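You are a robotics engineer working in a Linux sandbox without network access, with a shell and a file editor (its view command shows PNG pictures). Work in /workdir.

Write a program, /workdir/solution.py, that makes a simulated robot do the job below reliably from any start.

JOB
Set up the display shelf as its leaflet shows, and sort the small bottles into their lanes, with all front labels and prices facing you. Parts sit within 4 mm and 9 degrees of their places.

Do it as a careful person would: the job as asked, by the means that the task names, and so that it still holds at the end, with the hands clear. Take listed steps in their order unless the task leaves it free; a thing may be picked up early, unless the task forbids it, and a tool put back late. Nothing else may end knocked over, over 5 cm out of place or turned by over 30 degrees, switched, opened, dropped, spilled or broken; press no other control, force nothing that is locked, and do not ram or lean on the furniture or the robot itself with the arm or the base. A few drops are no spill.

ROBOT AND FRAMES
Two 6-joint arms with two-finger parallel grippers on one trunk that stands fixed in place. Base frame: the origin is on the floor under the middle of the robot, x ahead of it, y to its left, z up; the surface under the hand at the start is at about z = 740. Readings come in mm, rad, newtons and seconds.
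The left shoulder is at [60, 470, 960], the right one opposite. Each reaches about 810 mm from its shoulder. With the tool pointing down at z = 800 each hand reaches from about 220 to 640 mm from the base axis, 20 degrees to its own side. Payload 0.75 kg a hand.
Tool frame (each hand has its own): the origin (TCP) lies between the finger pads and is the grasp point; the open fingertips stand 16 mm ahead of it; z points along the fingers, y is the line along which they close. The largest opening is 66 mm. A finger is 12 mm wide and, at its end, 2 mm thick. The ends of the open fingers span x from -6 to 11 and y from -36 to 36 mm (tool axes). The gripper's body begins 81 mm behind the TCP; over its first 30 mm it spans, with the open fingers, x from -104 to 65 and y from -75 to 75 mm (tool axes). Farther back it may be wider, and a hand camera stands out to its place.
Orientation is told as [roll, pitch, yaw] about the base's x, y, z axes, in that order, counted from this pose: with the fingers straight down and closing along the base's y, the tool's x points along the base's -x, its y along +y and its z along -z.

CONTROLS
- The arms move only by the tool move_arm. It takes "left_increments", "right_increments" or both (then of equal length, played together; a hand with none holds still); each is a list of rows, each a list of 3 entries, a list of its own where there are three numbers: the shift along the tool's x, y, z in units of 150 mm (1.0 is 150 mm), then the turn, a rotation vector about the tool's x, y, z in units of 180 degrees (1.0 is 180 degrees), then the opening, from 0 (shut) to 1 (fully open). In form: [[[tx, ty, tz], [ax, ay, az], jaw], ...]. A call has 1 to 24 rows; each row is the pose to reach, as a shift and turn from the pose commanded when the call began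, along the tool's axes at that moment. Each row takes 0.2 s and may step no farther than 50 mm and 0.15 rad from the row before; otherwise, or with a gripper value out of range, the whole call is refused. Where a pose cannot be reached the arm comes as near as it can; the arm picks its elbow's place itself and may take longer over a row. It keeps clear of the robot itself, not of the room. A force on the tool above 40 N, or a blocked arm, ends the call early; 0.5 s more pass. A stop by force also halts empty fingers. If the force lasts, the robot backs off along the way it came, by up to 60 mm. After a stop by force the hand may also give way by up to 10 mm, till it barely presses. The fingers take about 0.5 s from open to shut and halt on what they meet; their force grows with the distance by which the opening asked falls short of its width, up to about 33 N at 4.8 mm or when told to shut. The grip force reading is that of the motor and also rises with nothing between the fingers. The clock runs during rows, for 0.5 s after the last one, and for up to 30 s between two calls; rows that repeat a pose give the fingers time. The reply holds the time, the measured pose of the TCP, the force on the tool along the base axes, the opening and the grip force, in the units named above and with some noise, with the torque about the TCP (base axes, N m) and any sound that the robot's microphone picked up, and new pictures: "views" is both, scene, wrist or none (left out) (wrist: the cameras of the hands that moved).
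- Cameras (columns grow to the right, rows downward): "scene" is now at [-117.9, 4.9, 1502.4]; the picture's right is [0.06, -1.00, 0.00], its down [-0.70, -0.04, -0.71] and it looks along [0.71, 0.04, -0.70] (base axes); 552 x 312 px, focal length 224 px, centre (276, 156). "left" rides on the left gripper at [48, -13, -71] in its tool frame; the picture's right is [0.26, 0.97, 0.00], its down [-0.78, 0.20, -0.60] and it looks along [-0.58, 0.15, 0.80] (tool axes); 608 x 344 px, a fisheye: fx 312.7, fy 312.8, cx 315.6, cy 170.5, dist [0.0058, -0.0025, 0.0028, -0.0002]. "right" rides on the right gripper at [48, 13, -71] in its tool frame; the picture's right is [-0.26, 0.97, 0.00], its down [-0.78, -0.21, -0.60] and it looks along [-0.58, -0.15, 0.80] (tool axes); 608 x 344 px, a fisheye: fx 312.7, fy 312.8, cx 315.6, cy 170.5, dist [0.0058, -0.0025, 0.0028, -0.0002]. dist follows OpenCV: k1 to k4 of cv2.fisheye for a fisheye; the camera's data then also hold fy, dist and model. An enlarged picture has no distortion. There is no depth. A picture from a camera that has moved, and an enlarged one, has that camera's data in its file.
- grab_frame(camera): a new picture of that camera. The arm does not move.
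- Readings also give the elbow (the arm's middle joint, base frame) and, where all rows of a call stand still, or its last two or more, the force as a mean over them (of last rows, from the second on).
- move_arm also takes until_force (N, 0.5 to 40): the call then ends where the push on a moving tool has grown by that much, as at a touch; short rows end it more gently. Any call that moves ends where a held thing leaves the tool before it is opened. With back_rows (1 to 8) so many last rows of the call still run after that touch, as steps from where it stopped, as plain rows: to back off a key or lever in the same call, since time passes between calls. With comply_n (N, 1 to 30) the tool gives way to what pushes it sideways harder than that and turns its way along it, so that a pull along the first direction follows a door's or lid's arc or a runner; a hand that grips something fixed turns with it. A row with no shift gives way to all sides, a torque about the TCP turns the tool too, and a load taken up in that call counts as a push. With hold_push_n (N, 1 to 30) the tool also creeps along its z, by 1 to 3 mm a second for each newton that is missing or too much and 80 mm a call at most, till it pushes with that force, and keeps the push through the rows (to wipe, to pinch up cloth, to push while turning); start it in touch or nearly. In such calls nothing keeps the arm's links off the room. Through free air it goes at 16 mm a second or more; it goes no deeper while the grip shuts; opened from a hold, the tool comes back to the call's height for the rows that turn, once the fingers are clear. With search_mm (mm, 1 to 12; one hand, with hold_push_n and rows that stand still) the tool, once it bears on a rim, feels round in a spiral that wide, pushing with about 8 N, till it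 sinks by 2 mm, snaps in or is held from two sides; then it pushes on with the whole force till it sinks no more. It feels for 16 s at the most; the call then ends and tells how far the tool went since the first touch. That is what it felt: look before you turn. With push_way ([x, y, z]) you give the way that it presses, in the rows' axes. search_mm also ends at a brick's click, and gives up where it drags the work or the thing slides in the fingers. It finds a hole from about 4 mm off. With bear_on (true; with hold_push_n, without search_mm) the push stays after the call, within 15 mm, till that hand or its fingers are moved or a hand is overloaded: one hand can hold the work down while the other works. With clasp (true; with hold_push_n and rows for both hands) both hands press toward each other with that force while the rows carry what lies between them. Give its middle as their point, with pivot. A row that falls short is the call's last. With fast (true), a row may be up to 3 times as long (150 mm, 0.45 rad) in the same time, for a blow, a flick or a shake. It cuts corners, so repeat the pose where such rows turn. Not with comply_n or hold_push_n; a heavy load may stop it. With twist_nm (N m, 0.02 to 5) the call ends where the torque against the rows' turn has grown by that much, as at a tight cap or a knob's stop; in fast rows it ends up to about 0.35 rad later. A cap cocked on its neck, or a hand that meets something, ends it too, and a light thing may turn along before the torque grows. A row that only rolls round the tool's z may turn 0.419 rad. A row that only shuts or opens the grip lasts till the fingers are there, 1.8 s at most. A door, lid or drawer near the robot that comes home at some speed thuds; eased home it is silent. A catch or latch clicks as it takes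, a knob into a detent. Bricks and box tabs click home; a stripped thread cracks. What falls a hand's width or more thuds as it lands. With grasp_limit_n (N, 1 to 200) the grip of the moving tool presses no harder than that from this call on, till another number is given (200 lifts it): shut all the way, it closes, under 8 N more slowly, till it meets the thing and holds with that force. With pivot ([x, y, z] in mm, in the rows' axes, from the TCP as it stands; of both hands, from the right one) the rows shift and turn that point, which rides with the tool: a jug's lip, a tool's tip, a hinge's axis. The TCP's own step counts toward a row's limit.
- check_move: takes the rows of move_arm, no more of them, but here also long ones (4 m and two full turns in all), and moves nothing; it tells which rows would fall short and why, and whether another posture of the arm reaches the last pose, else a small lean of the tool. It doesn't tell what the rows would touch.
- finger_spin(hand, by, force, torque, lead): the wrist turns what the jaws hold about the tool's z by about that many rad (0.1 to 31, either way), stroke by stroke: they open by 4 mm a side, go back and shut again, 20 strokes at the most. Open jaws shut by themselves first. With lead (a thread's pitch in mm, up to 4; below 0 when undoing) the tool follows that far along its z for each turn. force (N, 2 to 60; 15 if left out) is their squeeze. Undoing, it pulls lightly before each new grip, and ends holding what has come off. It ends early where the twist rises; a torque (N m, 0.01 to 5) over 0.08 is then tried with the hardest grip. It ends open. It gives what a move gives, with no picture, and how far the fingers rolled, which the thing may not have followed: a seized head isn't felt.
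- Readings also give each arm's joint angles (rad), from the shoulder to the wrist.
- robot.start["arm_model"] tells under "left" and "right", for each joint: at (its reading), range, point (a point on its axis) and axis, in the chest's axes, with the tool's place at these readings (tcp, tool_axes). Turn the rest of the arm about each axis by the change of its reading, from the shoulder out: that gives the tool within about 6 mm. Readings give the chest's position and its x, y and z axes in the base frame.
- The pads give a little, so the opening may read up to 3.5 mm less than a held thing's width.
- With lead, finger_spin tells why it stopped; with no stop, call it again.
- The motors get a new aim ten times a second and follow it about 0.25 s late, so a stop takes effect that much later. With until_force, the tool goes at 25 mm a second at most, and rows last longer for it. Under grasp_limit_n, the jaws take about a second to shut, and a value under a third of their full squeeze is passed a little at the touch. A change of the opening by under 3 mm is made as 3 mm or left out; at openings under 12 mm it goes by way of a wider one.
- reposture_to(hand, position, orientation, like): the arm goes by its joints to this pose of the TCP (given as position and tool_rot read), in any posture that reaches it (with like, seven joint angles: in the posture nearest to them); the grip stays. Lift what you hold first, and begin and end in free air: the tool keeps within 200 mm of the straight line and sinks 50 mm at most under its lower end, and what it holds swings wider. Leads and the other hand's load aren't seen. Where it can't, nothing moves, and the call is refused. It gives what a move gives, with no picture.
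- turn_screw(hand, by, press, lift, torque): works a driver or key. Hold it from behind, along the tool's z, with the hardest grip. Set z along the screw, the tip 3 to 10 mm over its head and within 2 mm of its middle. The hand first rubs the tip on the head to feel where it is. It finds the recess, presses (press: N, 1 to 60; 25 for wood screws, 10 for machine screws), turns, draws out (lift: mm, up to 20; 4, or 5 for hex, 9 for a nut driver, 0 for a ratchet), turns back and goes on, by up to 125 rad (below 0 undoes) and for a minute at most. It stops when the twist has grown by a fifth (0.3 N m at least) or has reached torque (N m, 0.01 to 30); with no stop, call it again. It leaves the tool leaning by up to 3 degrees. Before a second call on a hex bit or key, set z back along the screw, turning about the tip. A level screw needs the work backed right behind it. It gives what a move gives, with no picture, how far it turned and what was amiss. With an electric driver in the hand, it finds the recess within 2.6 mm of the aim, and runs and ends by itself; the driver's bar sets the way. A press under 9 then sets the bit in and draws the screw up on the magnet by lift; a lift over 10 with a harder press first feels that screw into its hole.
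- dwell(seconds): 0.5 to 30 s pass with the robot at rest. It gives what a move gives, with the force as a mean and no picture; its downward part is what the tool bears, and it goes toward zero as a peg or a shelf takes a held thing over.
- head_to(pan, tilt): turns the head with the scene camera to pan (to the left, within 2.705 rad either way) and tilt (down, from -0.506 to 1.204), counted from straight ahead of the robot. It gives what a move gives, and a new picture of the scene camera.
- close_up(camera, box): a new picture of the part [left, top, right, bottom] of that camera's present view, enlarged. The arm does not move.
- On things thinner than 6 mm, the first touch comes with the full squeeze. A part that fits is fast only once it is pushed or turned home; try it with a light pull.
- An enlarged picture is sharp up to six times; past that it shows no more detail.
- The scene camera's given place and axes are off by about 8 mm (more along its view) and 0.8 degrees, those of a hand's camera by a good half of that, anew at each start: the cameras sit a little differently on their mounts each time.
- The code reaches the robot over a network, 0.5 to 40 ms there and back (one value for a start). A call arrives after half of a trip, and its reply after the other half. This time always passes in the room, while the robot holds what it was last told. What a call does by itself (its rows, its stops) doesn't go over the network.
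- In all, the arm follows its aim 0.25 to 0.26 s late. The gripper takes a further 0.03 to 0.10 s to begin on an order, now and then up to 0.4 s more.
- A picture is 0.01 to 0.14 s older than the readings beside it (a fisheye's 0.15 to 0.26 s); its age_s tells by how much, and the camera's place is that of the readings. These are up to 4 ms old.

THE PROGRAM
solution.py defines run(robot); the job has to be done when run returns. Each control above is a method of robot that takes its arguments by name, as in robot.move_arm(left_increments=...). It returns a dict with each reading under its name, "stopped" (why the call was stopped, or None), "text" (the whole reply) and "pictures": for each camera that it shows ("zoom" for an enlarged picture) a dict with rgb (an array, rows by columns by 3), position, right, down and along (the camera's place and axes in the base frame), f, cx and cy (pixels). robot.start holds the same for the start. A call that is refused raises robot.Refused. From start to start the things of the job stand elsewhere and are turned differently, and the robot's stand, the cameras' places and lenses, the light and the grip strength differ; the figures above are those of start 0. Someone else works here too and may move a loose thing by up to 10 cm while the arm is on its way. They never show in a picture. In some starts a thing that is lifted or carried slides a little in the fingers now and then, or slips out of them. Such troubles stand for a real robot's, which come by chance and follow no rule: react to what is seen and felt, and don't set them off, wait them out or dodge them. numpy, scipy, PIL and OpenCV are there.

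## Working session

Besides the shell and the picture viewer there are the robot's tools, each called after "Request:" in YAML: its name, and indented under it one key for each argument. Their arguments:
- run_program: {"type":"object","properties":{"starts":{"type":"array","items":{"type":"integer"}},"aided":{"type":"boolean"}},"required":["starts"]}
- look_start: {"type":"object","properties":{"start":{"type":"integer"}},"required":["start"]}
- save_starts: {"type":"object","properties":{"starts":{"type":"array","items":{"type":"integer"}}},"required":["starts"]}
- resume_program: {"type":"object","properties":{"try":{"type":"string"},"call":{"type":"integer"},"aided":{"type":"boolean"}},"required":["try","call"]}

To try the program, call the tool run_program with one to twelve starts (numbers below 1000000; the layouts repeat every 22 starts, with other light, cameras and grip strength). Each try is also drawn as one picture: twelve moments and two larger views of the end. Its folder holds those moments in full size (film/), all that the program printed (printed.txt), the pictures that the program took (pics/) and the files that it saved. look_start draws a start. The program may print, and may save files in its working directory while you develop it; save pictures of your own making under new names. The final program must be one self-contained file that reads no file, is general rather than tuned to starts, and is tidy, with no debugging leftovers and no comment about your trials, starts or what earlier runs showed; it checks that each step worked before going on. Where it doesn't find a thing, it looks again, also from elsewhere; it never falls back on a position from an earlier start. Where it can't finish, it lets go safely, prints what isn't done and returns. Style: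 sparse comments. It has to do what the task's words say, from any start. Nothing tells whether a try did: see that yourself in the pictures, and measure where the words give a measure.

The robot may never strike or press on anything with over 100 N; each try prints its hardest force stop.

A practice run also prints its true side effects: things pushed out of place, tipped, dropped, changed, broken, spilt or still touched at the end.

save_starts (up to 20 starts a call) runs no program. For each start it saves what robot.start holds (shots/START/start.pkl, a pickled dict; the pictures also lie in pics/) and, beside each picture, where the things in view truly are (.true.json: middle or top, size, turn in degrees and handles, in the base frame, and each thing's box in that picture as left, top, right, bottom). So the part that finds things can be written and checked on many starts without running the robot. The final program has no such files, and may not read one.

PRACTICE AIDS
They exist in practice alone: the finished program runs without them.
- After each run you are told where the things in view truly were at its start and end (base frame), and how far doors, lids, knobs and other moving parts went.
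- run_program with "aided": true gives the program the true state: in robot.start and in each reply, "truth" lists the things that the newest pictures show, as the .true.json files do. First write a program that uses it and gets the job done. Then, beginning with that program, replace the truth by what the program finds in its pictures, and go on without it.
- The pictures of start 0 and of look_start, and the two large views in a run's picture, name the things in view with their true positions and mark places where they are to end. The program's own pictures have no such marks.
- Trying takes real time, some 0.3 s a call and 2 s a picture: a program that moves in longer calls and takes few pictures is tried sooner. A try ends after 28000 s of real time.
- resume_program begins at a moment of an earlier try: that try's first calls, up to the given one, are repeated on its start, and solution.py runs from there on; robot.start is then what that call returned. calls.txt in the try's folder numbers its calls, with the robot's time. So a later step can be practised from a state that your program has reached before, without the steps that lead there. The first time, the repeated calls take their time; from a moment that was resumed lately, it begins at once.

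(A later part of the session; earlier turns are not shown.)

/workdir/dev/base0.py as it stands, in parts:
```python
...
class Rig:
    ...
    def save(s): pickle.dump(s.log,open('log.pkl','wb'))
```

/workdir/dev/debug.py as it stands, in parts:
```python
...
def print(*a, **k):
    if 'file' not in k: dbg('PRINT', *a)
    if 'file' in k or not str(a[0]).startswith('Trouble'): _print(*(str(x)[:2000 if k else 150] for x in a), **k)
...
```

View /workdir/m.png

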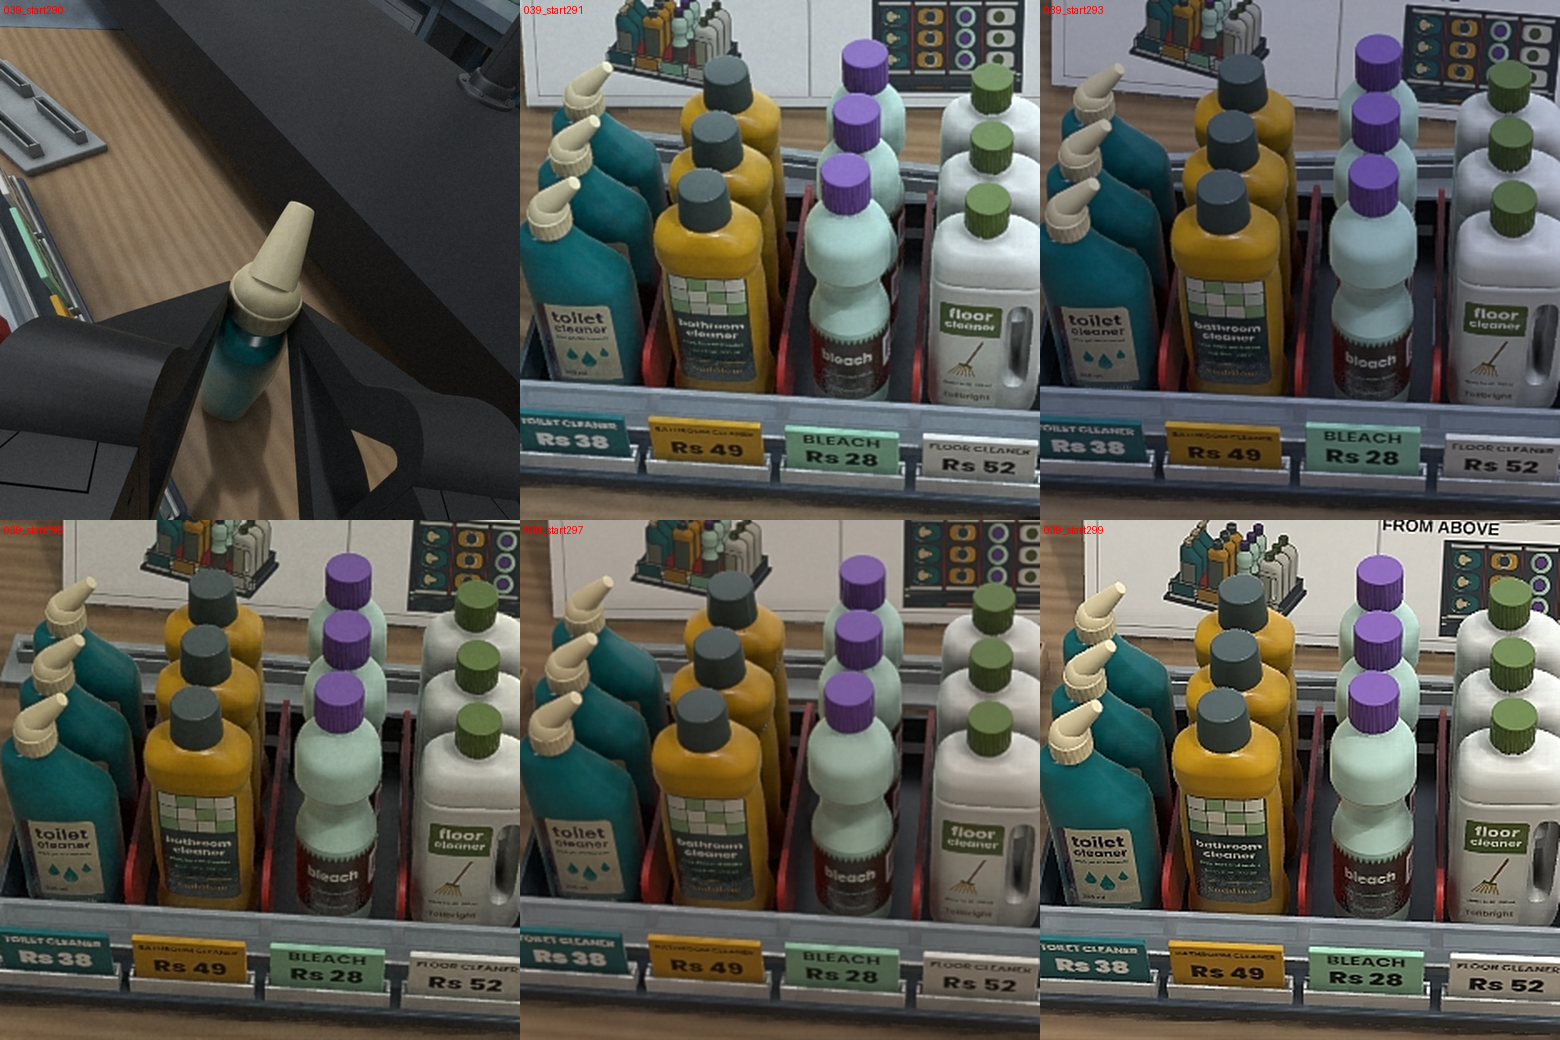

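```bash
cd /workdir && cat src/f_site.py
```

```text
# ---------------------------------------------------------------- what stands where

UPRIGHT = spread(1, 1, 0.02, 0.005, 0.005, 1)
SLOT_PLAY, BOTTLE_PLAY = spread(0.7, 0.7, 0.2, 0.1, 3, 0.6), spread(300, 300, 0.3, 0.1, 0.1, 300)
SLOT_APPROACH, TABLE_APPROACH = [(0, 0, 30), (0, 0, 17)], [(0, 0, 30), (0, 0, 6)]
LANE_APPROACH = [(-25, -10, 75), (-5, 0, 66), (-5, 0, 19), (0, 0, 17), (0, 0, 4)]
SHELF_SLOTS = {
    "divider stand": ([pose(DIVIDER_X, y - LANE / 2, DECK) @ about("z", np.pi / 2) for y in LANES[:-1]],
                      [(-5, 0, 46), (-4, 0, 16), (-0.5, 0, 15)]),
    "guard stand": ([pose(0, 0, DECK)], [(-3, 0, 72), (-1, 0, 42), (0, 0, 29)]),
    "ticket stand": ([pose(TICKET_X, y, DECK) for y in LANES], SLOT_APPROACH)}
ROUND_TURNS = np.arange(-180, 180, 1.5) * DEG


class Part(Frame):
    """A loose thing of the job. Its doubt is how unsure the turn of a round one is."""

    def __init__(self, belief, kind, local, sigma, parent=None):
        super().__init__(belief, local, sigma, parent, kind.shape, kind.name)
        self.kind, self.doubt, self.origin = kind, np.pi, None

    @property
    def fallen(self):
        return not isinstance(self.parent, Hand) and lean_of(self.T) > 16 * DEG


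def turns_on(z, degrees):
    return [pose(z=z) @ about("z", angle * DEG) for angle in degrees]


def inside_any(things, shape, T):
    middle = apply(T, shape.corners.mean(0))
    spots = [(apply(inv(thing.T), middle), thing.shape) for thing in things]
    return any(((spot > other.low - 8) & (spot < other.high + 8)).all() for spot, other in spots)


class Site:
    """The estimate of the work place, and the looks that keep it up to date."""

    def __init__(self, robot):
        self.robot, self.belief = robot, Belief()
        self.arms = [Arm(robot, side, self.belief) for side in ("left", "right")]
        self.lenses = dict(robot.start["pictures"], **robot.head_to(pan=0.08, tilt=0.82)["pictures"])
        self.camera = Frame(self.belief, camera_pose(self.lenses["scene"]), spread(6, 6, 10, 0.6, 0.6, 0.6),
                            name="scene")
        self.platform = Frame(self.belief, pose(z=TABLE_Z), UPRIGHT * (9, 1, 1, 1, 1, 0.7), None, PLATFORM, "platform")
        self.fixtures, self.parts = {"platform": self.platform}, []
        self.order, self.bare, self.shelved = None, [], set()

    def things(self, *but):
        return [thing for thing in [*self.fixtures.values(), *self.parts] if thing not in but]

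    def bodies(self, camera, but=None):
        found = [(thing.shape, thing.T) for thing in self.things(but)]
        for arm in self.arms:
            found += [(arm.hand.shape, arm.hand.T)] + ([] if camera is arm.camera else arm.bodies())
        return found

    def landmarks(self):
        return [fixture for name, fixture in self.fixtures.items() if name == "shelf" or name in STANDS]

    def lacks(self, kind):
        return STOCK.count(kind) - sum(part.kind is kind for part in self.parts)

    def slots(self, kind):
        """The seats that take a kind of plate: those of the shelf, from the left, then those of its stand."""
        name = next(name for name in STANDS if kind in STANDS[name][2])
        places, approach = SHELF_SLOTS[name]
        seats = [Seat(self.fixtures.get("shelf"), place, approach, SLOT_PLAY) for place in places]
        seats += [Seat(self.fixtures.get(name), pose(x, y, STAND_FLOOR), SLOT_APPROACH, SLOT_PLAY)
                  for x, y in STANDS[name][3]]
        return [seat for seat in seats if seat.holder]

    def is_free(self, T, but=None):
        return all(apart(part.T, T)[0] > 15 for part in self.parts if part is not but)

    def close_up(self, camera, box):
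        picture = self.robot.close_up(camera=camera.name, box=[int(round(side)) for side in box])["pictures"]["zoom"]
        return Shot(picture, camera)

    def scene_box(self, points):
        whole = Shot(self.lenses["scene"], self.camera)
        pixels = whole.pixels(apply(inv(self.camera.T), points))
        size = whole.size * np.clip((np.ptp(pixels, axis=0) / whole.size).max(), 1 / 6, 1)
        return np.clip((pixels.min(0) + pixels.max(0) - size) / 2, 0, whole.size - size), size

    def scene_shot(self, *things, border=12):
        points = np.vstack([apply(thing.T, thing.shape.skin[::3]) for thing in things])
        corner, size = self.scene_box(np.vstack([points + border, points - border]))
        self.camera.loosen(spread(0.08, 0.08, 0.15, 0.006, 0.006, 0.006))
        return self.close_up(self.camera, np.r_[corner, corner + size])

    def closer(self, view, thing, border=25):
        return self.scene_shot(thing, border=border) if view.camera is self.camera else view

    def hand_shot(self, arm):
        """A wide view past the fingers; the pause lets the camera's delay pass."""
        time.sleep(0.25)
        lens = self.lenses[arm.side]
        box = np.array([-0.74, -0.32, 0.74, -0.14]) * lens["f"] + 2 * [lens["cx"], lens["cy"]]
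        return self.close_up(arm.camera, box)

    def hand_look(self, arm):
        """A hand's picture, after it has corrected that hand's pose by the landmarks in it."""
        shot = self.hand_shot(arm)
        if self.landmarks():
            self.fit(shot, self.landmarks(), 0.55)
        return shot

    def overview(self):
        """One picture of the whole table, joined from four enlarged ones."""
        corner, size = self.scene_box(np.array(list(itertools.product((300, 760), (-480, 660), (720, 930)))))
        tiles = [self.close_up(self.camera, np.r_[corner + size * 0.49 * at, corner + size * (0.51 + 0.49 * at)])
                 for at in np.array([(0, 0), (1, 0), (0, 1), (1, 1)])]
        first = tiles[0]
        joined = np.full((*(first.size[::-1] * 1.94).astype(int), 3), np.nan, np.float32)
        for tile in tiles:
            scale = first.f / tile.f
            placed = cv2.warpAffine(tile.rgb, np.c_[np.eye(2) * scale, first.centre - tile.centre * scale],
                                    joined.shape[1::-1], borderValue=3 * [np.nan])
            both = np.isfinite(joined + placed)
            joined = np.where(np.isnan(joined), placed * (joined[both].sum() + 1) / (placed[both].sum() + 1), joined)
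        cx, cy = first.centre + 0.5
        return Shot(dict(rgb=np.nan_to_num(joined), f=first.f, cx=cx, cy=cy), self.camera)

    def fit(self, shot, things, least=0.45):
        return fit(shot, things, lambda: self.bodies(shot.camera), least)

    def surface(self, shot, part):
        return shot.surface([(part.shape, part.T)] + self.bodies(shot.camera, part))

    def spot(self, shots, part, wider, centre=np.eye(4), least=0.45):
        """Fits a part to pictures, if need be ever farther from its estimate. None means that it is hidden."""
        before, best, kept, fallen = self.belief.save(), 0.0, None, part.fallen
        for reach, needed in ((0, least), (1, 0.55), (3, 0.6)):
            part.loosen(wider * reach, centre)
            shares = [share for share in [self.fit(shot, [part], 0.52) for shot in shots] if share is not None]
            if not reach:
                views = len(shares)
            if not views:
                return None
            share = sum(shares) / max(views, len(shares))
            if self.is_free(part.T, part) and (fallen or not part.fallen) and share > max(needed, best + 0.03 * reach):
                best, kept = share, self.belief.save()
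            self.belief.restore(before)
            if best > 0.92 - 0.2 * reach:
                break
        if kept:
            self.belief.restore(kept)
            for shot in shots if part.kind.round else []:
                self.read_label(shot, part)
        return bool(kept)

    def read_label(self, shot, part):
        """Turns a round bottle's estimate as its label shows, weighed against what was known."""
        points, tone = self.surface(shot, part)
        square = (unit(points * (1, 1, 0)) * unit(apply(inv(part.T), shot.camera.T[:3, 3]) - points)).sum(1) > 0.2
        odds = label_odds(part.shape, points[square], tone[square], ROUND_TURNS)
        odds *= np.exp(-0.5 * (ROUND_TURNS / part.doubt) ** 2) + 1e-4
        turn = ROUND_TURNS[odds.argmax()]
        part.spin(turn)
        part.doubt = max(np.sqrt(np.average(2 - 2 * np.cos(ROUND_TURNS - turn), weights=odds)), 4 * DEG)

    def read_price(self, shot, ticket):
        """Turns a ticket's estimate round unless its printed side is where the picture has it."""
        points, tone = self.surface(shot, ticket)
        price = tone[(np.abs(points[:, 1:] - (0, 23.5)) < (24, 7.5)).all(1)].mean(1)
        if len(price) > 30 and (price.std() > 0.15) != (apply(inv(ticket.T), shot.camera.T[:3, 3])[0] < 0):
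            ticket.spin(np.pi)

    def search(self, view, upset=False):
        """Looks in a view for all that is not found yet; tells whether everything now is."""
        if "shelf" not in self.fixtures:
            self.find_fixture(view, "shelf", SHELF, range(-42, 43, 3))
        if "leaflet" not in self.fixtures:
            self.find_leaflet(view)
        places = self.fallen_places(view) if upset else []
        self.find_fallen(view, places, 0.75)
        self.find_bottles(view)
        self.find_fallen(view, places, 0.68)
        for name, (_, _, kinds, _) in STANDS.items():
            if any(map(self.lacks, kinds)):
                self.find_stand(view, name)
                self.find_plates(view, kinds, self.fixtures.get(name))
                if self.shelved.intersection(kinds):
                    self.find_plates(view, kinds, self.fixtures["shelf"])
        if view.camera is self.camera:
            self.fit(view, [self.platform], 0.3)
            self.find_bare_table(view)
        return {"shelf", "leaflet"} <= set(self.fixtures) and not any(map(self.lacks, STOCK))

    def find_fixture(self, view, name, shape, degrees):
        """Adds a fixture at the best fitting of the places that look like it; gives the picture that confirms it."""
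        places = [T for _, T in detect(view, shape, turns_on(TABLE_Z, degrees), 25)
                  if not inside_any(self.fixtures.values(), shape, T)]
        before, best = self.belief.save(), (0.3, None)
        fixture = self.fixtures[name] = Frame(self.belief, np.eye(4), UPRIGHT, None, shape, name)
        start = self.belief.save()
        for T in places[:6]:
            fixture.reset(T, UPRIGHT * (12, 12, 1, 1, 1, 6))
            share = self.fit(view, [fixture], 0.3) or 0
            if share > best[0] + 0.05:
                best = share, self.belief.save()
            self.belief.restore(start)
        if best[1]:
            self.belief.restore(best[1])
            fixture.loosen(UPRIGHT)
            shot = self.closer(view, fixture)
            if (self.fit(shot, [fixture]) or 0) > 0.6:
                return shot
        del self.fixtures[name]
        return self.belief.restore(before)

    def find_leaflet(self, view):
        """Finds the leaflet, and reads the order of the lanes from its plan."""
        shot = self.find_fixture(view, "leaflet", LEAFLET, range(-30, 31, 3))
        if shot:
            page = inv(shot.camera.T) @ self.fixtures["leaflet"].T @ LEAFLET_PAGE
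            cell = np.array([(0, y, z + row) for y in range(-8, 9) for z in range(-5, 6) for row in PLAN_ROWS])
            lanes = [shot.colours(shot.pixels(apply(page, cell + (0, y, 0)))).mean(0) for y in PLAN_LANES]
            tops = [np.average([colour for _, colour in kind.shape.lofts[:2]], 0, (3, 1)) for kind in BOTTLES]
            misses = log_colour(np.array(lanes))[:, None] - log_colour(np.array(tops))
            self.order = linear_sum_assignment(misses.var(2) + 0.1 * misses.mean(2) ** 2)[1]

    def find_stand(self, view, name):
        """Searches for a stand, unless it still is where it was."""
        (_, _, kinds, slots), stand = STANDS[name], self.fixtures.get(name)
        if stand:
            if (self.fit(self.closer(view, stand), [stand]) or 1) > 0.4:
                return
            self.parts = [part for part in self.parts if part.parent is not stand]
            del self.fixtures[name]
        bare = stand_shape(*STANDS[name])
        plates = [loft for x, y in slots for loft in moved(kinds[0].shape.lofts, x, y, STAND_FLOOR)]
        full = self.lacks(kinds[0]) == len(slots)
        filled = Shape(*bare.lofts, *((rings, colour if full else None) for rings, colour in plates), slack=bare.slack)
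        if self.find_fixture(view, name, filled, np.arange(-90, 90, 500 / bare.high[1])):
            self.fixtures[name].shape = bare

    def find_plates(self, view, kinds, holder):
        """Tries the missing ones of these kinds in a holder's free slots, matched to them by colour."""
        missing = [kind for kind in dict.fromkeys(kinds) for _ in range(self.lacks(kind))]
        seats = [seat for seat in self.slots(kinds[0]) if seat.holder is holder and self.is_free(seat.T)]
        shot = missing and seats and self.closer(view, holder, 55)
        while missing and seats:
            bodies = [(kinds[0].shape, seat.T) for seat in seats]
            faces = [shot.surface([body] + bodies + self.bodies(shot.camera)) for body in bodies]
            pairs = linear_sum_assignment([[colour_misfit(kind.shape, *face) for kind in missing] for face in faces])
            parts = [Part(self.belief, missing[k], seats[at].local, SLOT_PLAY, holder) for at, k in zip(*pairs)]
            seats = [seat for at, seat in enumerate(seats) if at not in pairs[0]]
            self.parts += parts
            for part in parts:
                if not self.spot([shot], part, SLOT_PLAY):
                    self.parts.remove(part)
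                    continue
                missing.remove(part.kind)
                if part.kind in TICKETS:
                    self.read_price(shot, part)

    def find_bottles(self, view):
        known, rests = len(self.parts), turns_on(TABLE_Z + TRAY_FLOOR, range(0, 360, 30))
        places = [(kind, *at) for kind in filter(self.lacks, BOTTLES) for at in detect(view, kind.shape, rests, 5)]
        for least in (0.66, 0.56):
            for kind, _, T in sorted(places, key=lambda place: -place[1]):
                if self.lacks(kind) and not inside_any(self.parts, kind.shape, T):
                    poses = [T @ turn for turn in turns_on(0, (0,) if kind.round else range(0, 360, 60))]
                    self.try_part(view, kind, poses, spread(7, 7, 0.5, 0.02, 0.02, 1 if kind.round else 18), least)
        found = self.parts[known:]
        for part in found:
            group = [other for other in found if apart(other.T, part.T)[0] < 220]
            if len(group) > 4 and not inside_any(self.fixtures.values(), TRAY, part.T):
                feet = np.array([other.T[:2, 3] for other in group])
                across = np.linalg.svd(feet - feet.mean(0))[2][1]
                T = pose(*feet.mean(0), TABLE_Z) @ about("z", np.arctan2(across[1], across[0]))
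                tray = Frame(self.belief, T, UPRIGHT * (5, 5, 1, 1, 1, 3), None, TRAY, f"tray {len(self.fixtures)}")
                self.fixtures[tray.name] = tray
                self.fit(self.closer(view, tray), [tray], 0.3)
        for part in found:
            self.parts.remove(part)
            turns = turns_on(self.floor_at(part.T) - part.T[2, 3], (0,) if part.kind.round else (0, 180))
            self.try_part(view, part.kind, [part.T @ turn for turn in turns], spread(4, 4, 0.5, 0.02, 0.02, 6), 0.5)

    def fallen_places(self, view):
        """The places that look most like a missing bottle that lies or leans."""
        places = []
        for kind in filter(self.lacks, BOTTLES):
            shape = kind.shape
            leans = [about("y", lean * DEG) @ pose(z=-shape.high[2] / 2) for lean in np.linspace(-90, 90, 9) if lean]
            rests = [turn @ T for T in leans
                     for turn in turns_on(TABLE_Z - apply(T, shape.skin)[:, 2].min(), range(0, 360, 12))]
            found = detect(view, shape, rests, 200)
            places += [(kind, T) for _, T in found if not inside_any(self.parts, shape, T)][:10]
        return places

    def find_fallen(self, view, places, least):
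        for kind, T in places:
            if self.lacks(kind) and not inside_any(self.parts, kind.shape, T):
                poses = [T @ turn for turn in turns_on(0, (0,) if kind.round else range(0, 360, 90))]
                part = self.try_part(view, kind, poses, spread(9, 9, 9, 9, 9, 1 if kind.round else 20), least)
                if part and (lean_of(part.T) < 4 * DEG or self.mostly_hidden(view, part)):
                    self.parts.remove(part)
                elif part:
                    self.ground(part, view.camera.T[:3, 3])

    def mostly_hidden(self, view, part):
        return len(self.surface(view, part)[0]) < 0.25 * len(view.surface([(part.shape, part.T)])[0])

    def ground(self, part, eye):
        """Levels an estimate that is nearly level, and shifts it along the line of sight onto what is under it."""
        T, lean = part.T, lean_of(part.T)
        if 86 * DEG < lean < 95 * DEG:
            T = between(upright(T), T, [90 * DEG / lean])[0]
        poses = np.array([pose(*unit(eye - T[:3, 3]) * step) @ T for step in range(-10, 26)])
        clear = Relief(self.fixtures.values()).clears(poses, part.shape.skin, 0)
        part.reset(poses[clear.argmax()] if clear.any() else T, spread(0.5, 0.5, 0.5, 0.5, 0.5, 2))

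    def floor_at(self, T):
        for fixture in self.fixtures.values():
            spot, shape = (inv(fixture.T) @ T)[:2, 3], fixture.shape
            if shape in (TRAY, SHELF) and ((spot > shape.low[:2]) & (spot < shape.high[:2])).all():
                return TABLE_Z + (TRAY_FLOOR if shape is TRAY else DECK)
        return TABLE_Z

    def try_part(self, view, kind, poses, sigma, least):
        """Adds a part at the best of some rough poses, if enough of its edges show there."""
        before = self.belief.save()
        part = Part(self.belief, kind, poses[0], sigma)
        self.parts.append(part)
        shot, outcomes = self.closer(view, part), []
        start = self.belief.save()
        for T in poses:
            part.reset(T, 0 * sigma)
            part.loosen(sigma, pose(z=kind.shape.high[2] / 2))
            share = self.fit(shot, [part]) or 0
            if share > least and not inside_any(self.parts[:-1], kind.shape, part.T):
                misfit = colour_misfit(kind.shape, *self.surface(shot, part))
                outcomes.append((share - 0.5 * misfit, self.belief.save()))
            self.belief.restore(start)
        if not outcomes:
            self.parts.remove(part)
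            return self.belief.restore(before)
        self.belief.restore(max(outcomes, key=lambda outcome: outcome[0])[1])
        if kind.round:
            self.read_label(shot, part)
        return part

    def find_bare_table(self, view):
        """Places before the shelf that show the table's wood all round."""
        places = np.array(list(itertools.product(range(230, 351, 20), range(-300, 301, 20), [TABLE_Z])))
        patch = np.array(list(itertools.product(range(-40, 41, 10), range(-40, 41, 10), [0])))
        pixels = view.pixels(apply(inv(view.camera.T), places[:, None] + patch))
        wood = likeness(view.colours(pixels, balanced(view.rgb)), WOOD) > 0.15
        self.bare = places[wood.mean(1) > 0.9]
```

```bash
cd /workdir && cat src/d_kin.py dev/debug.py
```

```text
# ---------------------------------------------------------------- arms

UPPER_ARM, FOREARM, TOOL, ELBOW_CRANK = 305.9, 300.0, 199.7, 0.1958
FULL_OPENING = 66.0


def swung(heading, pitch):
    """A stack of rotations: about y by the pitch, then about z by the heading."""
    a, b, c, d = np.cos(heading), np.sin(heading), np.cos(pitch), np.sin(pitch)
    return np.array([[a * c, -b, a * d], [b * c, a, b * d], [-d, 0 * d, c]]).transpose(2, 0, 1)


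class Chain:
    """One arm, from its shoulder: base turn, shoulder, elbow and a spherical wrist."""

    def __init__(self, model):
        self.sense = model["axis"][0][2]
        self.low, self.high = np.delete(model["range"], 2, axis=0).T + [[0.01], [-0.01]]
        self.low[2], self.low[4] = ELBOW_CRANK + 0.28, 0.15

    def forward(self, q):
        """The poses of the upper arm, the forearm and the tool, and each joint's screw."""
        upper = about("z", self.sense * q[0]) @ about("y", q[1] + ELBOW_CRANK)
        fore = upper @ pose(z=UPPER_ARM) @ about("y", q[2] - ELBOW_CRANK)
        wrist = fore @ pose(z=FOREARM) @ about("z", self.sense * q[3])
        tool = wrist @ about("y", q[4]) @ about("z", self.sense * q[5]) @ pose(z=TOOL)
        points = np.array([T[:3, 3] for T in (upper, upper, fore, wrist, wrist, wrist)])
        axes = np.array([(0, 0, self.sense), upper[:3, 1], upper[:3, 1],
                         self.sense * fore[:3, 2], wrist[:3, 1], self.sense * tool[:3, 2]])
        return upper, fore, tool, np.c_[np.cross(points, axes), axes]

    def inverse(self, tools):
        """Joint angles for a stack of poses, with the elbow up and the wrist bent down."""
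        x, y, z = (tools[:, :3, 3] - TOOL * tools[:, :3, 2]).T
        out, heading = np.hypot(x, y), np.arctan2(y, x)
        bend = np.arccos(((out ** 2 + z ** 2 - UPPER_ARM ** 2 - FOREARM ** 2) / (2 * UPPER_ARM * FOREARM)).clip(-1, 1))
        upper = np.arctan2(out, z) - np.arctan2(FOREARM * np.sin(bend), UPPER_ARM + FOREARM * np.cos(bend))
        M = swung(heading, upper + bend).transpose(0, 2, 1) @ tools[:, :3, :3]
        return np.c_[self.sense * heading, upper - ELBOW_CRANK, bend + ELBOW_CRANK,
                     self.sense * np.arctan2(M[:, 1, 2], M[:, 0, 2]), np.arccos(np.clip(M[:, 2, 2], -1, 1)),
                     self.sense * np.arctan2(M[:, 2, 1], -M[:, 2, 0])]


class JointErrors(Frame):
    """What each joint's true angle has over its reading: a zero error, and a give under the load."""

    def nudge(self, step):
        self.local = self.local + step.reshape(2, 6)


class Hand(Frame):
    """A gripper's true pose: the read joints, their errors, and a small rest that changes as it moves."""
    REST = spread(0.5, 0.5, 0.5, 0.14, 0.14, 0.14)

    def __init__(self, belief, chain, shoulder):
        self.chain, self.q, self.load, self.signs = chain, np.zeros(6), np.zeros(6), np.ones(6)
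        self.base = Frame(belief, shoulder, spread(5, 5, 3, 0.3, 0.3, 0.1))
        self.errors = JointErrors(belief, np.zeros((2, 6)), DEG * np.array([0.7, 0.7, 0.7, 2.2, 2.2, 2.2] + 6 * [0.15]))
        super().__init__(belief, np.eye(4), self.REST)

    @property
    def offsets(self):
        return self.errors.local[0] * self.signs + self.errors.local[1] * self.load

    @property
    def T(self):
        return self.base.T @ self.chain.forward(self.q + self.offsets)[2] @ self.local

    def jacobian(self):
        J = super().jacobian() + self.base.jacobian()
        screws = adjoint(self.base.T) @ self.chain.forward(self.q + self.offsets)[3].T
        J[:, self.errors.span] = np.c_[screws * self.signs, screws * self.load]
        return J

    def follow(self, q, load):
        kept = np.exp(-0.02 - 2 * np.abs(q - self.q).max())
        self.q, self.load, self.local = q, load, between(np.eye(4), self.local, [kept])[0]
        self.belief.cov[self.span] *= kept
        self.belief.cov[:, self.span] *= kept
        self.loosen(self.REST * np.sqrt(1 - kept ** 2))


def camera_pose(picture):
    axes = np.array([picture["right"], picture["down"], picture["along"]]).T
    return pose(*picture["position"], turn=Rotation.from_matrix(axes).as_rotvec())


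class Arm:
    """Moves a hand's true pose along straight lines, making up for the soft joints' sag and friction."""
    # For each joint, the command less the reading: a bias, by the way it last turned, and for a N m of load.
    LAG = np.array([[0, -14, -5, 0, -1, 0], [3, 12, 8, 3, 4, 3], [-7, -7, -7, -30, -55, -55]]).T / 1000
    LAG_SPREAD = np.array([6 * [5], 6 * [3], [4, 4, 4, 20, 35, 35]]).T / 1000

    def __init__(self, robot, side, belief):
        start, model = robot.start, robot.start["arm_model"][side]
        self.robot, self.side, self.chain = robot, side, Chain(model)
        self.shoulder = pose(*np.add(model["point"][1], np.round(start["chest position"])))
        self.hand = Hand(belief, self.chain, self.shoulder)
        self.held, self.picks, self.width, self.opening = None, [], np.inf, FULL_OPENING
        self.read(start)
        self.command = self.reading
        self.camera = Frame(belief, inv(self.reading) @ camera_pose(start["pictures"][side]),
                            spread(3, 3, 6, 0.35, 0.35, 0.35), self.hand, name=side)
        self.rest = pose(250, np.sign(self.shoulder[1, 3]) * 540, 1080) @ DOWN
        self.lag, self.lag_cov = self.LAG.copy(), np.array([np.diag(sigma ** 2) for sigma in self.LAG_SPREAD])
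        self.way = np.zeros(6)

    def read(self, reply):
        turn = Rotation.from_euler("xyz", reply[self.side + "_tool_rot"]).as_rotvec()
        self.reading = pose(*reply[self.side + "_position"], turn=turn) @ DOWN
        if abs(reply[self.side + "_grip_width"] - self.width) > 0.05:
            self.width = reply[self.side + "_grip_width"]
            self.hand.shape = finger_shape(self.width)
        q = self.chain.inverse((inv(self.shoulder) @ self.reading)[None])[0]
        self.hand.follow(q, self.load(q))
        self.hand.signs[4] = np.copysign(1, reply[self.side + "_joint angles"][5])

    def load(self, q):
        """The held thing's torque on each joint, in N m."""
        if self.held is None:
            return np.zeros(6)
        _, _, tool, screws = self.chain.forward(q)
        weight = np.array([0, 0, -0.00981 * self.held.kind.mass])
        middle = apply(tool @ self.held.local, (0, 0, 0.42 * self.held.shape.high[2]))
        return screws @ np.r_[weight, np.cross(middle, weight)]

    def bodies(self):
        upper, fore, _, _ = self.chain.forward(self.hand.q)
        return [(PALM, self.hand.T), (LINK, self.shoulder @ upper), (LINK, self.shoulder @ fore)]

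    def solve(self, poses):
        """The joint readings for these true poses, and the least room that they leave to a joint's limit."""
        q = self.chain.inverse(inv(self.hand.base.T) @ poses @ inv(self.hand.local)) - self.hand.offsets
        return q, (np.minimum(q - self.chain.low, self.chain.high - q) * (1, 1, 0.4, 1, 1, 1)).min(1)

    def call(self, name, **arguments):
        try:
            reply = getattr(self.robot, name)(**arguments)
        except self.robot.Refused as refusal:
            raise Trouble(f"the {self.side} arm refused a move: {refusal}") from None
        self.read(reply)
        if reply["stopped"] or "out of reach" in reply["text"]:
            self.command = self.holding(self.hand.q)
            if name == "move_arm":
                self.anchor()
            raise Trouble(f"the {self.side} arm stopped: {reply['stopped'] or 'out of reach'}")

    def send(self, commands, **options):
        rows, last = [], self.command
        for command in commands:
            distance, angle = apart(last, command)
            count = int(max(distance / 48, angle / 0.145)) + 1
            rows, last = rows + list(between(last, command, np.arange(1, count + 1) / count)), command
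        for first in range(0, len(rows), 24):
            steps = inv(self.command) @ rows[first:first + 24]
            increments = [[(step[:3, 3] / 150).tolist(), (turn_of(step) / np.pi).tolist(), self.opening / FULL_OPENING]
                          for step in steps]
            self.call("move_arm", **{self.side + "_increments": increments}, **options)
            self.command = rows[first:first + 24][-1]

    def go(self, goal, pace=1.0, free=True):
        """One eased straight move. A move in free air also teaches how far each joint trails its command."""
        start, before = self.hand.T, self.hand.q
        distance, angle = apart(start, goal)
        span = max(distance / 38 / pace, angle / 0.125 / pace, np.abs(self.solve(goal[None])[0] - before).max() / 0.14)
        if span > 19 and distance + 130 * angle > 30:
            self.go(between(start, goal, [0.5])[0], pace, free)
            return self.go(goal, pace, free)
        count = int(np.ceil(span + 3 if span > 3 else 2 * np.sqrt(3 * span))) + 1
        speeds = np.minimum(np.minimum(np.arange(count) + 0.7, np.arange(count)[::-1] + 0.1), 3)
        path, room = self.solve(between(start, goal, np.cumsum(speeds) / speeds.sum()))
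        if room[-1] < -0.046:
            raise Trouble(f"the {self.side} arm cannot reach its aim")
        commands = []
        for q, step in zip(path, np.diff(path, axis=0, prepend=[before])):
            self.way = np.clip(self.way + step / 0.001, -1, 1)
            commands.append(self.holding(q))
        self.send(commands)
        if free:
            self.learn(path[-1].clip(self.chain.low, self.chain.high) - self.hand.q, np.abs(path[-1] - before).max())

    def holding(self, q):
        """The command under which the joints come to rest at these readings."""
        aim = q + self.lag[:, 0] + self.lag[:, 1] * self.way + self.lag[:, 2] * self.load(q)
        return self.shoulder @ self.chain.forward(np.clip(aim, self.chain.low, self.chain.high))[2]

    def learn(self, miss, travel):
        self.lag_cov += np.diag([0.0012 ** 2 + 0.003 ** 2 * min(travel, 1), 0.0003 ** 2, 0.0003 ** 2])
        row = np.c_[np.ones(6), self.way, self.load(self.hand.q)]
        cross = np.einsum("jab,jb->ja", self.lag_cov, row)
        gain = cross / ((cross * row).sum(1, keepdims=True) + 0.003 ** 2)
        self.lag += gain * np.clip(miss, -0.02, 0.02)[:, None]
        self.lag = self.lag.clip(self.LAG - 3 * self.LAG_SPREAD, self.LAG + 3 * self.LAG_SPREAD)
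        self.lag_cov -= gain[:, :, None] * cross[:, None]

    def grip(self, opening, force=200):
        self.opening = float(opening)
        self.send([self.command], grasp_limit_n=force)

    def squeeze(self, kind, force=200):
        """Grips and tells whether a part is there. The fingers do not snap shut if it slips out."""
        self.grip(max(kind.thickness - 6, 0), force)
        return self.opening + 0.8 < self.width < kind.thickness + 5

    def anchor(self):
        """Commands the present pose outright, so that the increments count from a known pose again."""
        aim = self.holding(self.hand.q)
        self.call("reposture_to", hand=self.side, position=aim[:3, 3].tolist(),
                  orientation=Rotation.from_matrix((aim @ DOWN)[:3, :3]).as_euler("xyz").tolist(),
                  like=np.insert(self.hand.q, 2, 0).tolist())
        self.command = aim


# ================================================================ dev only
import pickle, traceback, os, sys
np.set_printoptions(suppress=True, precision=1, linewidth=200)
_LOG = open('log.txt', 'w', buffering=1); _S = dict(n=0, t=0., truth=[], shots=0, site=None, t0=time.time())
os.makedirs('snap', exist_ok=True)
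def dbg(*a): print('[%d %.0f]' % (_S['n'], _S['t']), *a, file=_LOG)
def lean_of(T): return np.arccos(np.clip(T[2, 2], -1, 1))
def six(T): return np.r_[T[:3, 3], turn_of(T) / DEG]
class Spy:
    def __init__(s, r): s.r, s.start, s.Refused = r, r.start, r.Refused
    def __getattr__(s, name):
        def call(**k):
            _S['n'] += 1
            r = getattr(s.r, name)(**k); _S['t'] = r.get('time', _S['t']); _S['last'] = r
            if r.get('truth'): _S['truth'] = r['truth']
            if r.get('stopped') or any(w in r['text'] for w in ('reach', 'sound', 'thud', 'heard')): dbg('TEXT', r['stopped'], [l for l in r['text'].split('\n') if not l.startswith(('left_', 'right_', 'chest', 'head', 'time'))])
            return r
        return call
def true_err(part):
    c = apply(part.T, (0, 0, part.shape.high[2] / 2)); w = part.name.split()
    ts = [t for t in _S['truth'] if w[0] in t['name'] and ('ticket' in t['name']) == ('ticket' in part.name)]
    if not ts: return ''
    t = min(ts, key=lambda t: norm(c - t['centre']))
    if norm(c - t['centre']) > 25: return ''
    return 'est-true %s yaw %.0f tilt %.0f/%s' % (c - t['centre'], (yaw_of(part.T) / DEG - t['yaw'] - 90 + 180) % 360 - 180, lean_of(part.T) / DEG, t.get('tilt'))
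def _wrap(cls, name, after=None, before=None):
    f = getattr(cls, name)
    def g(*a, **k):
        c = before(*a, **k) if before else None
        r = f(*a, **k)
        if after: after(c, r, *a, **k)
        return r
    setattr(cls, name, g)
def _snap(shot):
    s = _S['site']
    if s is None or not hasattr(shot, 'id'): return
    fr = list(s.fixtures.values()) + s.parts
    pickle.dump(dict(f=shot.f, centre=shot.centre, cam=shot.camera.T, name=shot.camera.name, things=[(t.name, t.T) for t in fr], truth=_S['truth'], q={a.side: (a.hand.q, a.way, a.camera.local, a.shoulder) for a in s.arms},
        arms=[(a.side, a.hand.T, a.width, [T for _, T in a.bodies()], fr.index(a.held) if a.held in fr else None) for a in s.arms]), open('snap/%d.pkl' % shot.id, 'wb'))
def _shot(c, shot, site, *a, **k):
    _S['site'] = site; shot.id = _S['n'] if shot.size[0] < 700 else 10000 + _S['n']
    cv2.imwrite('snap/%d.png' % shot.id, shot.rgb[..., ::-1].astype(np.uint8)); _snap(shot)
_wrap(Site, 'close_up', _shot); _wrap(Site, 'overview', _shot)
_fit = fit
def fit(shot, things, bodies, least, keep=True):
    A = inv(shot.camera.T) @ things[0].T; C = shot.camera.T; t = time.process_time()
    r = _fit(shot, things, bodies, least)
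    d = six(inv(A) @ inv(shot.camera.T) @ things[0].T) if len(things) == 1 else six(inv(C) @ shot.camera.T)
    if keep:
        dbg('   fit', shot.camera.name, things[0].name if len(things) == 1 else '%d things' % len(things), r and round(r, 2), *(['FAIL'] if r is None or r < least else [d]), true_err(things[0]) if isinstance(things[0], Part) else '', '%.1fs' % (time.process_time() - t))
        _snap(shot)
    return r
def _go(c, r, arm, goal, pace=1., free=True, **k):
    dbg('      go', arm.side, goal[:3, 3].round(), 'err', arm.hand.T[:3, 3] - goal[:3, 3], turn_of(arm.hand.T @ inv(goal)) / DEG, 'w', arm.width, '' if free else 'F%s' % _S['last'].get(arm.side + '_force'))
_wrap(Arm, 'go', _go)
_wrap(Arm, 'grip', lambda c, r, arm, o, *a, **k: dbg('   grip', arm.side, o, arm.width, _S['last'].get(arm.side + '_finger_force'), 'shift', six(inv(c) @ arm.hand.T)), lambda arm, *a, **k: arm.hand.T)
_wrap(Handler, 'pick', None, lambda job, arm, part, grasp, hold: dbg('PICK' + ' FALLEN' * bool(part.fallen), arm.side, part.name, six(part.T).round(), 'tool z', (part.T @ grasp)[:3, 2].round(2).tolist(), 'x', (part.T @ grasp)[:3, 0].round(2).tolist(), 'at', grasp[:3, 3].round(), 'room %.2f' % arm.solve((part.T @ grasp)[None])[1][0]))
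_wrap(Handler, 'carry', None, lambda job, arm, seat: dbg('CARRY', arm.side, arm.held.name, six(seat.T).round()))
_wrap(Handler, 'put', None, lambda job, arm, seat: dbg('  put'))
_wrap(Handler, 'look_at_held', lambda L, r, job, arm: (apart(L, arm.held.local)[0] > 4 or apart(L, arm.held.local)[1] > .05) and dbg('SLID', six(inv(L) @ arm.held.local)), lambda job, arm: arm.held.local)
_wrap(Handler, 'release', lambda p, r, job, arm, seat: dbg('DONE', p.name, six(inv(seat.T) @ p.T), true_err(p), 'wall %.0f cpu %.0f' % (time.time() - _S['t0'], time.process_time())),
      lambda job, arm, seat: dbg('   release', foot_error(arm.held, seat).ravel(), six(inv(seat.T) @ arm.held.T)[3:]) or arm.held)
_wrap(Handler, 'find_swung', lambda L, r, h, arm: dbg('SWUNG', six(inv(L) @ arm.held.local), 'lean %.0f' % (lean_of(arm.held.T) / DEG), 'pads', apply(inv(arm.held.local), PADS), true_err(arm.held)), lambda h, arm: arm.held.local)
_wrap(Handler, 'drag', lambda c, r, h, arm, part, *a: dbg('DRAGGED FALLEN', six(part.T).round(), true_err(part)), lambda h, arm, part, grasp, move: dbg('DRAG FALLEN', arm.side, part.name, six(part.T).round(), grasp[:3, 3].round(), 'to', six(move @ part.T).round()))
_wrap(Job, 'plan', lambda t, h, job, part, *a: dbg('  plan', part.name, h and round(h.cost, 1), '%.1fs' % (time.process_time() - t)), lambda *a: time.process_time())
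_wrap(Site, 'read_label', lambda y, r, s, shot, p: dbg('   label %.0f doubt %.0f' % ((yaw_of(p.T) - y) / DEG, p.doubt / DEG)), lambda s, shot, p: yaw_of(p.T))
_wrap(Site, 'search', lambda c, r, s, v, *a: dbg('SEARCH', v.id, r, len(s.fixtures), {k.name for k in STOCK if s.lacks(k)}, s.order))
def _rev(c, r, job):
    dbg('REVIEW', ' '.join('%s' % (s.part and '%.1f/%.0f' % min((apart(s.part.T @ pose(z=s.part.shape.high[2] / 2), e.T @ pose(z=s.part.shape.high[2] / 2))[0].round(1), apart(s.part.T, e.T)[1] / DEG) for e in both_ways(s.kind, [s.seat]))) for s in job.steps), 'shelf', six(job.site.fixtures['shelf'].T))
_wrap(Job, 'review', _rev)
_print = print
def print(*a, **k):
    if 'file' not in k: dbg('PRINT', *a)
    if 'file' in k or not str(a[0]).startswith('Trouble'): _print(*(str(x)[:2000 if k else 150] for x in a), **k)
_run = run
def run(robot):
    try: _run(Spy(robot))
    except Exception: dbg(traceback.format_exc()); _print(traceback.format_exc()[-400:])
```

```bash
cd /workdir/runs/039_start290 && cat pics/430_zoom.json 2>/dev/null | head -c 700; echo; ls pics | grep png | awk -F_ '$1>=400 && $1<=560' | tr '\n' ' '; python3 - <<'EOF'
import re
calls=[l.split() for l in open('calls.txt')]
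cu=[(int(c[0]),float(c[1])) for c in calls if c[3]=='close_up']
import glob,os
ids=sorted(int(os.path.basename(f).split('_')[0]) for f in glob.glob('pics/*_zoom.png'))
print(len(cu),len(ids))
print([(i,c) for i,c in zip(ids,cu) if 380<c[0]<520])
EOF
```

```text
402_zoom.png 403_zoom.png 409_zoom.png 410_zoom.png 422_zoom.png 423_zoom.png 424_zoom.png 425_zoom.png 426_zoom.png 427_zoom.png 428_zoom.png 429_zoom.png 431_zoom.png 432_zoom.png 433_zoom.png 434_zoom.png 435_zoom.png 436_zoom.png 437_zoom.png 438_zoom.png 439_zoom.png 440_zoom.png 441_zoom.png 442_zoom.png 443_zoom.png 445_zoom.png 446_zoom.png 450_zoom.png 451_zoom.png 453_zoom.png 454_zoom.png 456_zoom.png 457_zoom.png 460_zoom.png 461_zoom.png 463_zoom.png 464_zoom.png 466_zoom.png 467_zoom.png 475_zoom.png 476_zoom.png 492_zoom.png 493_zoom.png 495_zoom.png 496_zoom.png 498_zoom.png 499_zoom.png 507_zoom.png 508_zoom.png 514_zoom.png 515_zoom.png 517_zoom.png 518_zoom.png 521_zoom.png 522_zoom.png 525_zoom.png 526_zoom.png 535_zoom.png 536_zoom.png 540_zoom.png 541_zoom.png 544_zoom.png 545_zoom.png 549_zoom.png 550_zoom.png 552_zoom.png 553_zoom.png 556_zoom.png 557_zoom.png 559_zoom.png 560_zoom.png 377 377
[(422, (382, 468.9)), (423, (383, 469.3)), (424, (384, 469.8)), (425, (385, 470.0)), (426, (386, 470.0)), (427, (387, 470.0)), (428, (388, 470.0)), (429, (389, 486.9)), (431, (390, 487.2)), (432, (391, 487.6)), (433, (392, 487.9)), (434, (393, 488.2)), (435, (394, 488.6)), (436, (395, 488.9)), (437, (396, 489.2)), (438, (397, 489.6)), (439, (398, 489.9)), (440, (399, 491.1)), (441, (400, 491.5)), (442, (401, 491.7)), (443, (402, 491.8)), (445, (404, 499.9)), (446, (405, 500.2)), (450, (409, 506.1)), (451, (410, 506.4)), (453, (412, 508.5)), (454, (413, 508.8)), (456, (415, 510.9)), (457, (416, 511.2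)), (460, (418, 513.8)), (461, (419, 514.1)), (463, (421, 516.9)), (464, (422, 517.2)), (466, (424, 519.2)), (467, (425, 519.5)), (475, (433, 533.4)), (476, (434, 533.7)), (492, (449, 561.5)), (493, (450, 561.8)), (495, (452, 563.0)), (496, (453, 563.2)), (498, (455, 568.7)), (499, (456, 569.0)), (507, (463, 579.0)), (508, (464, 579.3)), (514, (470, 587.2)), (515, (471, 587.4)), (517, (473, 589.8)), (518, (474, 590.1)), (521, (477, 593.7)), (522, (478, 594.0)), (525, (481, 597.4)), (526, (482, 597.7)), (535, (490, 606.7)), (536, (491, 607.0)), (540, (495, 611.5)), (541, (496, 611.8)), (544, (499, 621.4)), (545, (500, 621.7)), (549, (504, 627.8)), (550, (505, 628.0)), (552, (507, 630.5)), (553, (508, 630.8)), (556, (510, 634.8)), (557, (511, 635.1)), (559, (513, 637.1)), (560, (514, 637.4))]
```

```bash
cd /workdir && cat > dev/mont.py <<'EOF'
import sys,glob,os
from PIL import Image, ImageDraw
r=glob.glob('/workdir/runs/'+sys.argv[1]+'*')[0]; lo,hi=int(sys.argv[2]),int(sys.argv[3]); which=sys.argv[4] if len(sys.argv)>4 else 'both'
calls=[l.split() for l in open(r+'/calls.txt')]
cu=[(int(c[0]),float(c[1])) for c in calls if c[3]=='close_up']
ids=sorted(int(os.path.basename(f).split('_')[0]) for f in glob.glob(r+'/pics/*_zoom.png'))
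ims=[]
for i,(c,t) in zip(ids,cu[-len(ids):]):
    if lo<=c<=hi:
        im=Image.open(f'{r}/pics/{i:03d}_zoom.png').convert('RGB'); hand=im.size[0]==608
        if which=='scene' and hand or which=='hand' and not hand: continue
        w,h=im.size; im=im.resize((390,390*h//w),Image.LANCZOS); ImageDraw.Draw(im).text((4,4),f'call {c} t {t} pic {i}',fill=(255,255,0)); ims.append(im)
H=max(im.size[1] for im in ims)
M=Image.new('RGB',(390*4,H*((len(ims)+3)//4)))
for k,im in enumerate(ims): M.paste(im,(390*(k%4),H*(k//4)))
M.save('/workdir/m.png'); print(len(ims))
EOF
python3 dev/mont.py 039_start290 345 425 scene; awk '$1>=345 && $1<400' runs/039_start290/calls.txt | tr '\n' ';' | sed 's/move_arm/M/g; s/close_up/c/g; s/ s / /g'
```

```text
34
345 416.8 M;346 417.8 M;347 419.9 M;348 419.9 c;349 420.1 c;350 422.9 M;351 422.9 c;352 423.1 c;353 425.6 M;354 425.6 c;355 425.9 c;356 427.8 M;357 429.5 M;358 429.5 c;359 429.8 c;360 430.8 M;361 432.6 M;362 434.6 M;363 434.6 c;364 434.9 c;365 440.7 M;366 445.6 M;367 446.4 reposture_to;368 450.5 M;369 451.7 M;370 451.7 c;371 451.9 c;372 454.3 M;373 455.2 M;374 457.5 M;375 458.2 reposture_to;376 458.9 M;377 460.3 M;378 462.6 M;379 464.0 M;380 468.1 M;381 468.9 reposture_to;382 468.9 c;383 469.3 c;384 469.8 c;385 470.0 c;386 470.0 c;387 470.0 c;388 470.0 c;389 486.9 c;390 487.2 c;391 487.6 c;392 487.9 c;393 488.2 c;394 488.6 c;395 488.9 c;396 489.2 c;397 489.6 c;398 489.9 c;399 491.1 c;
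```

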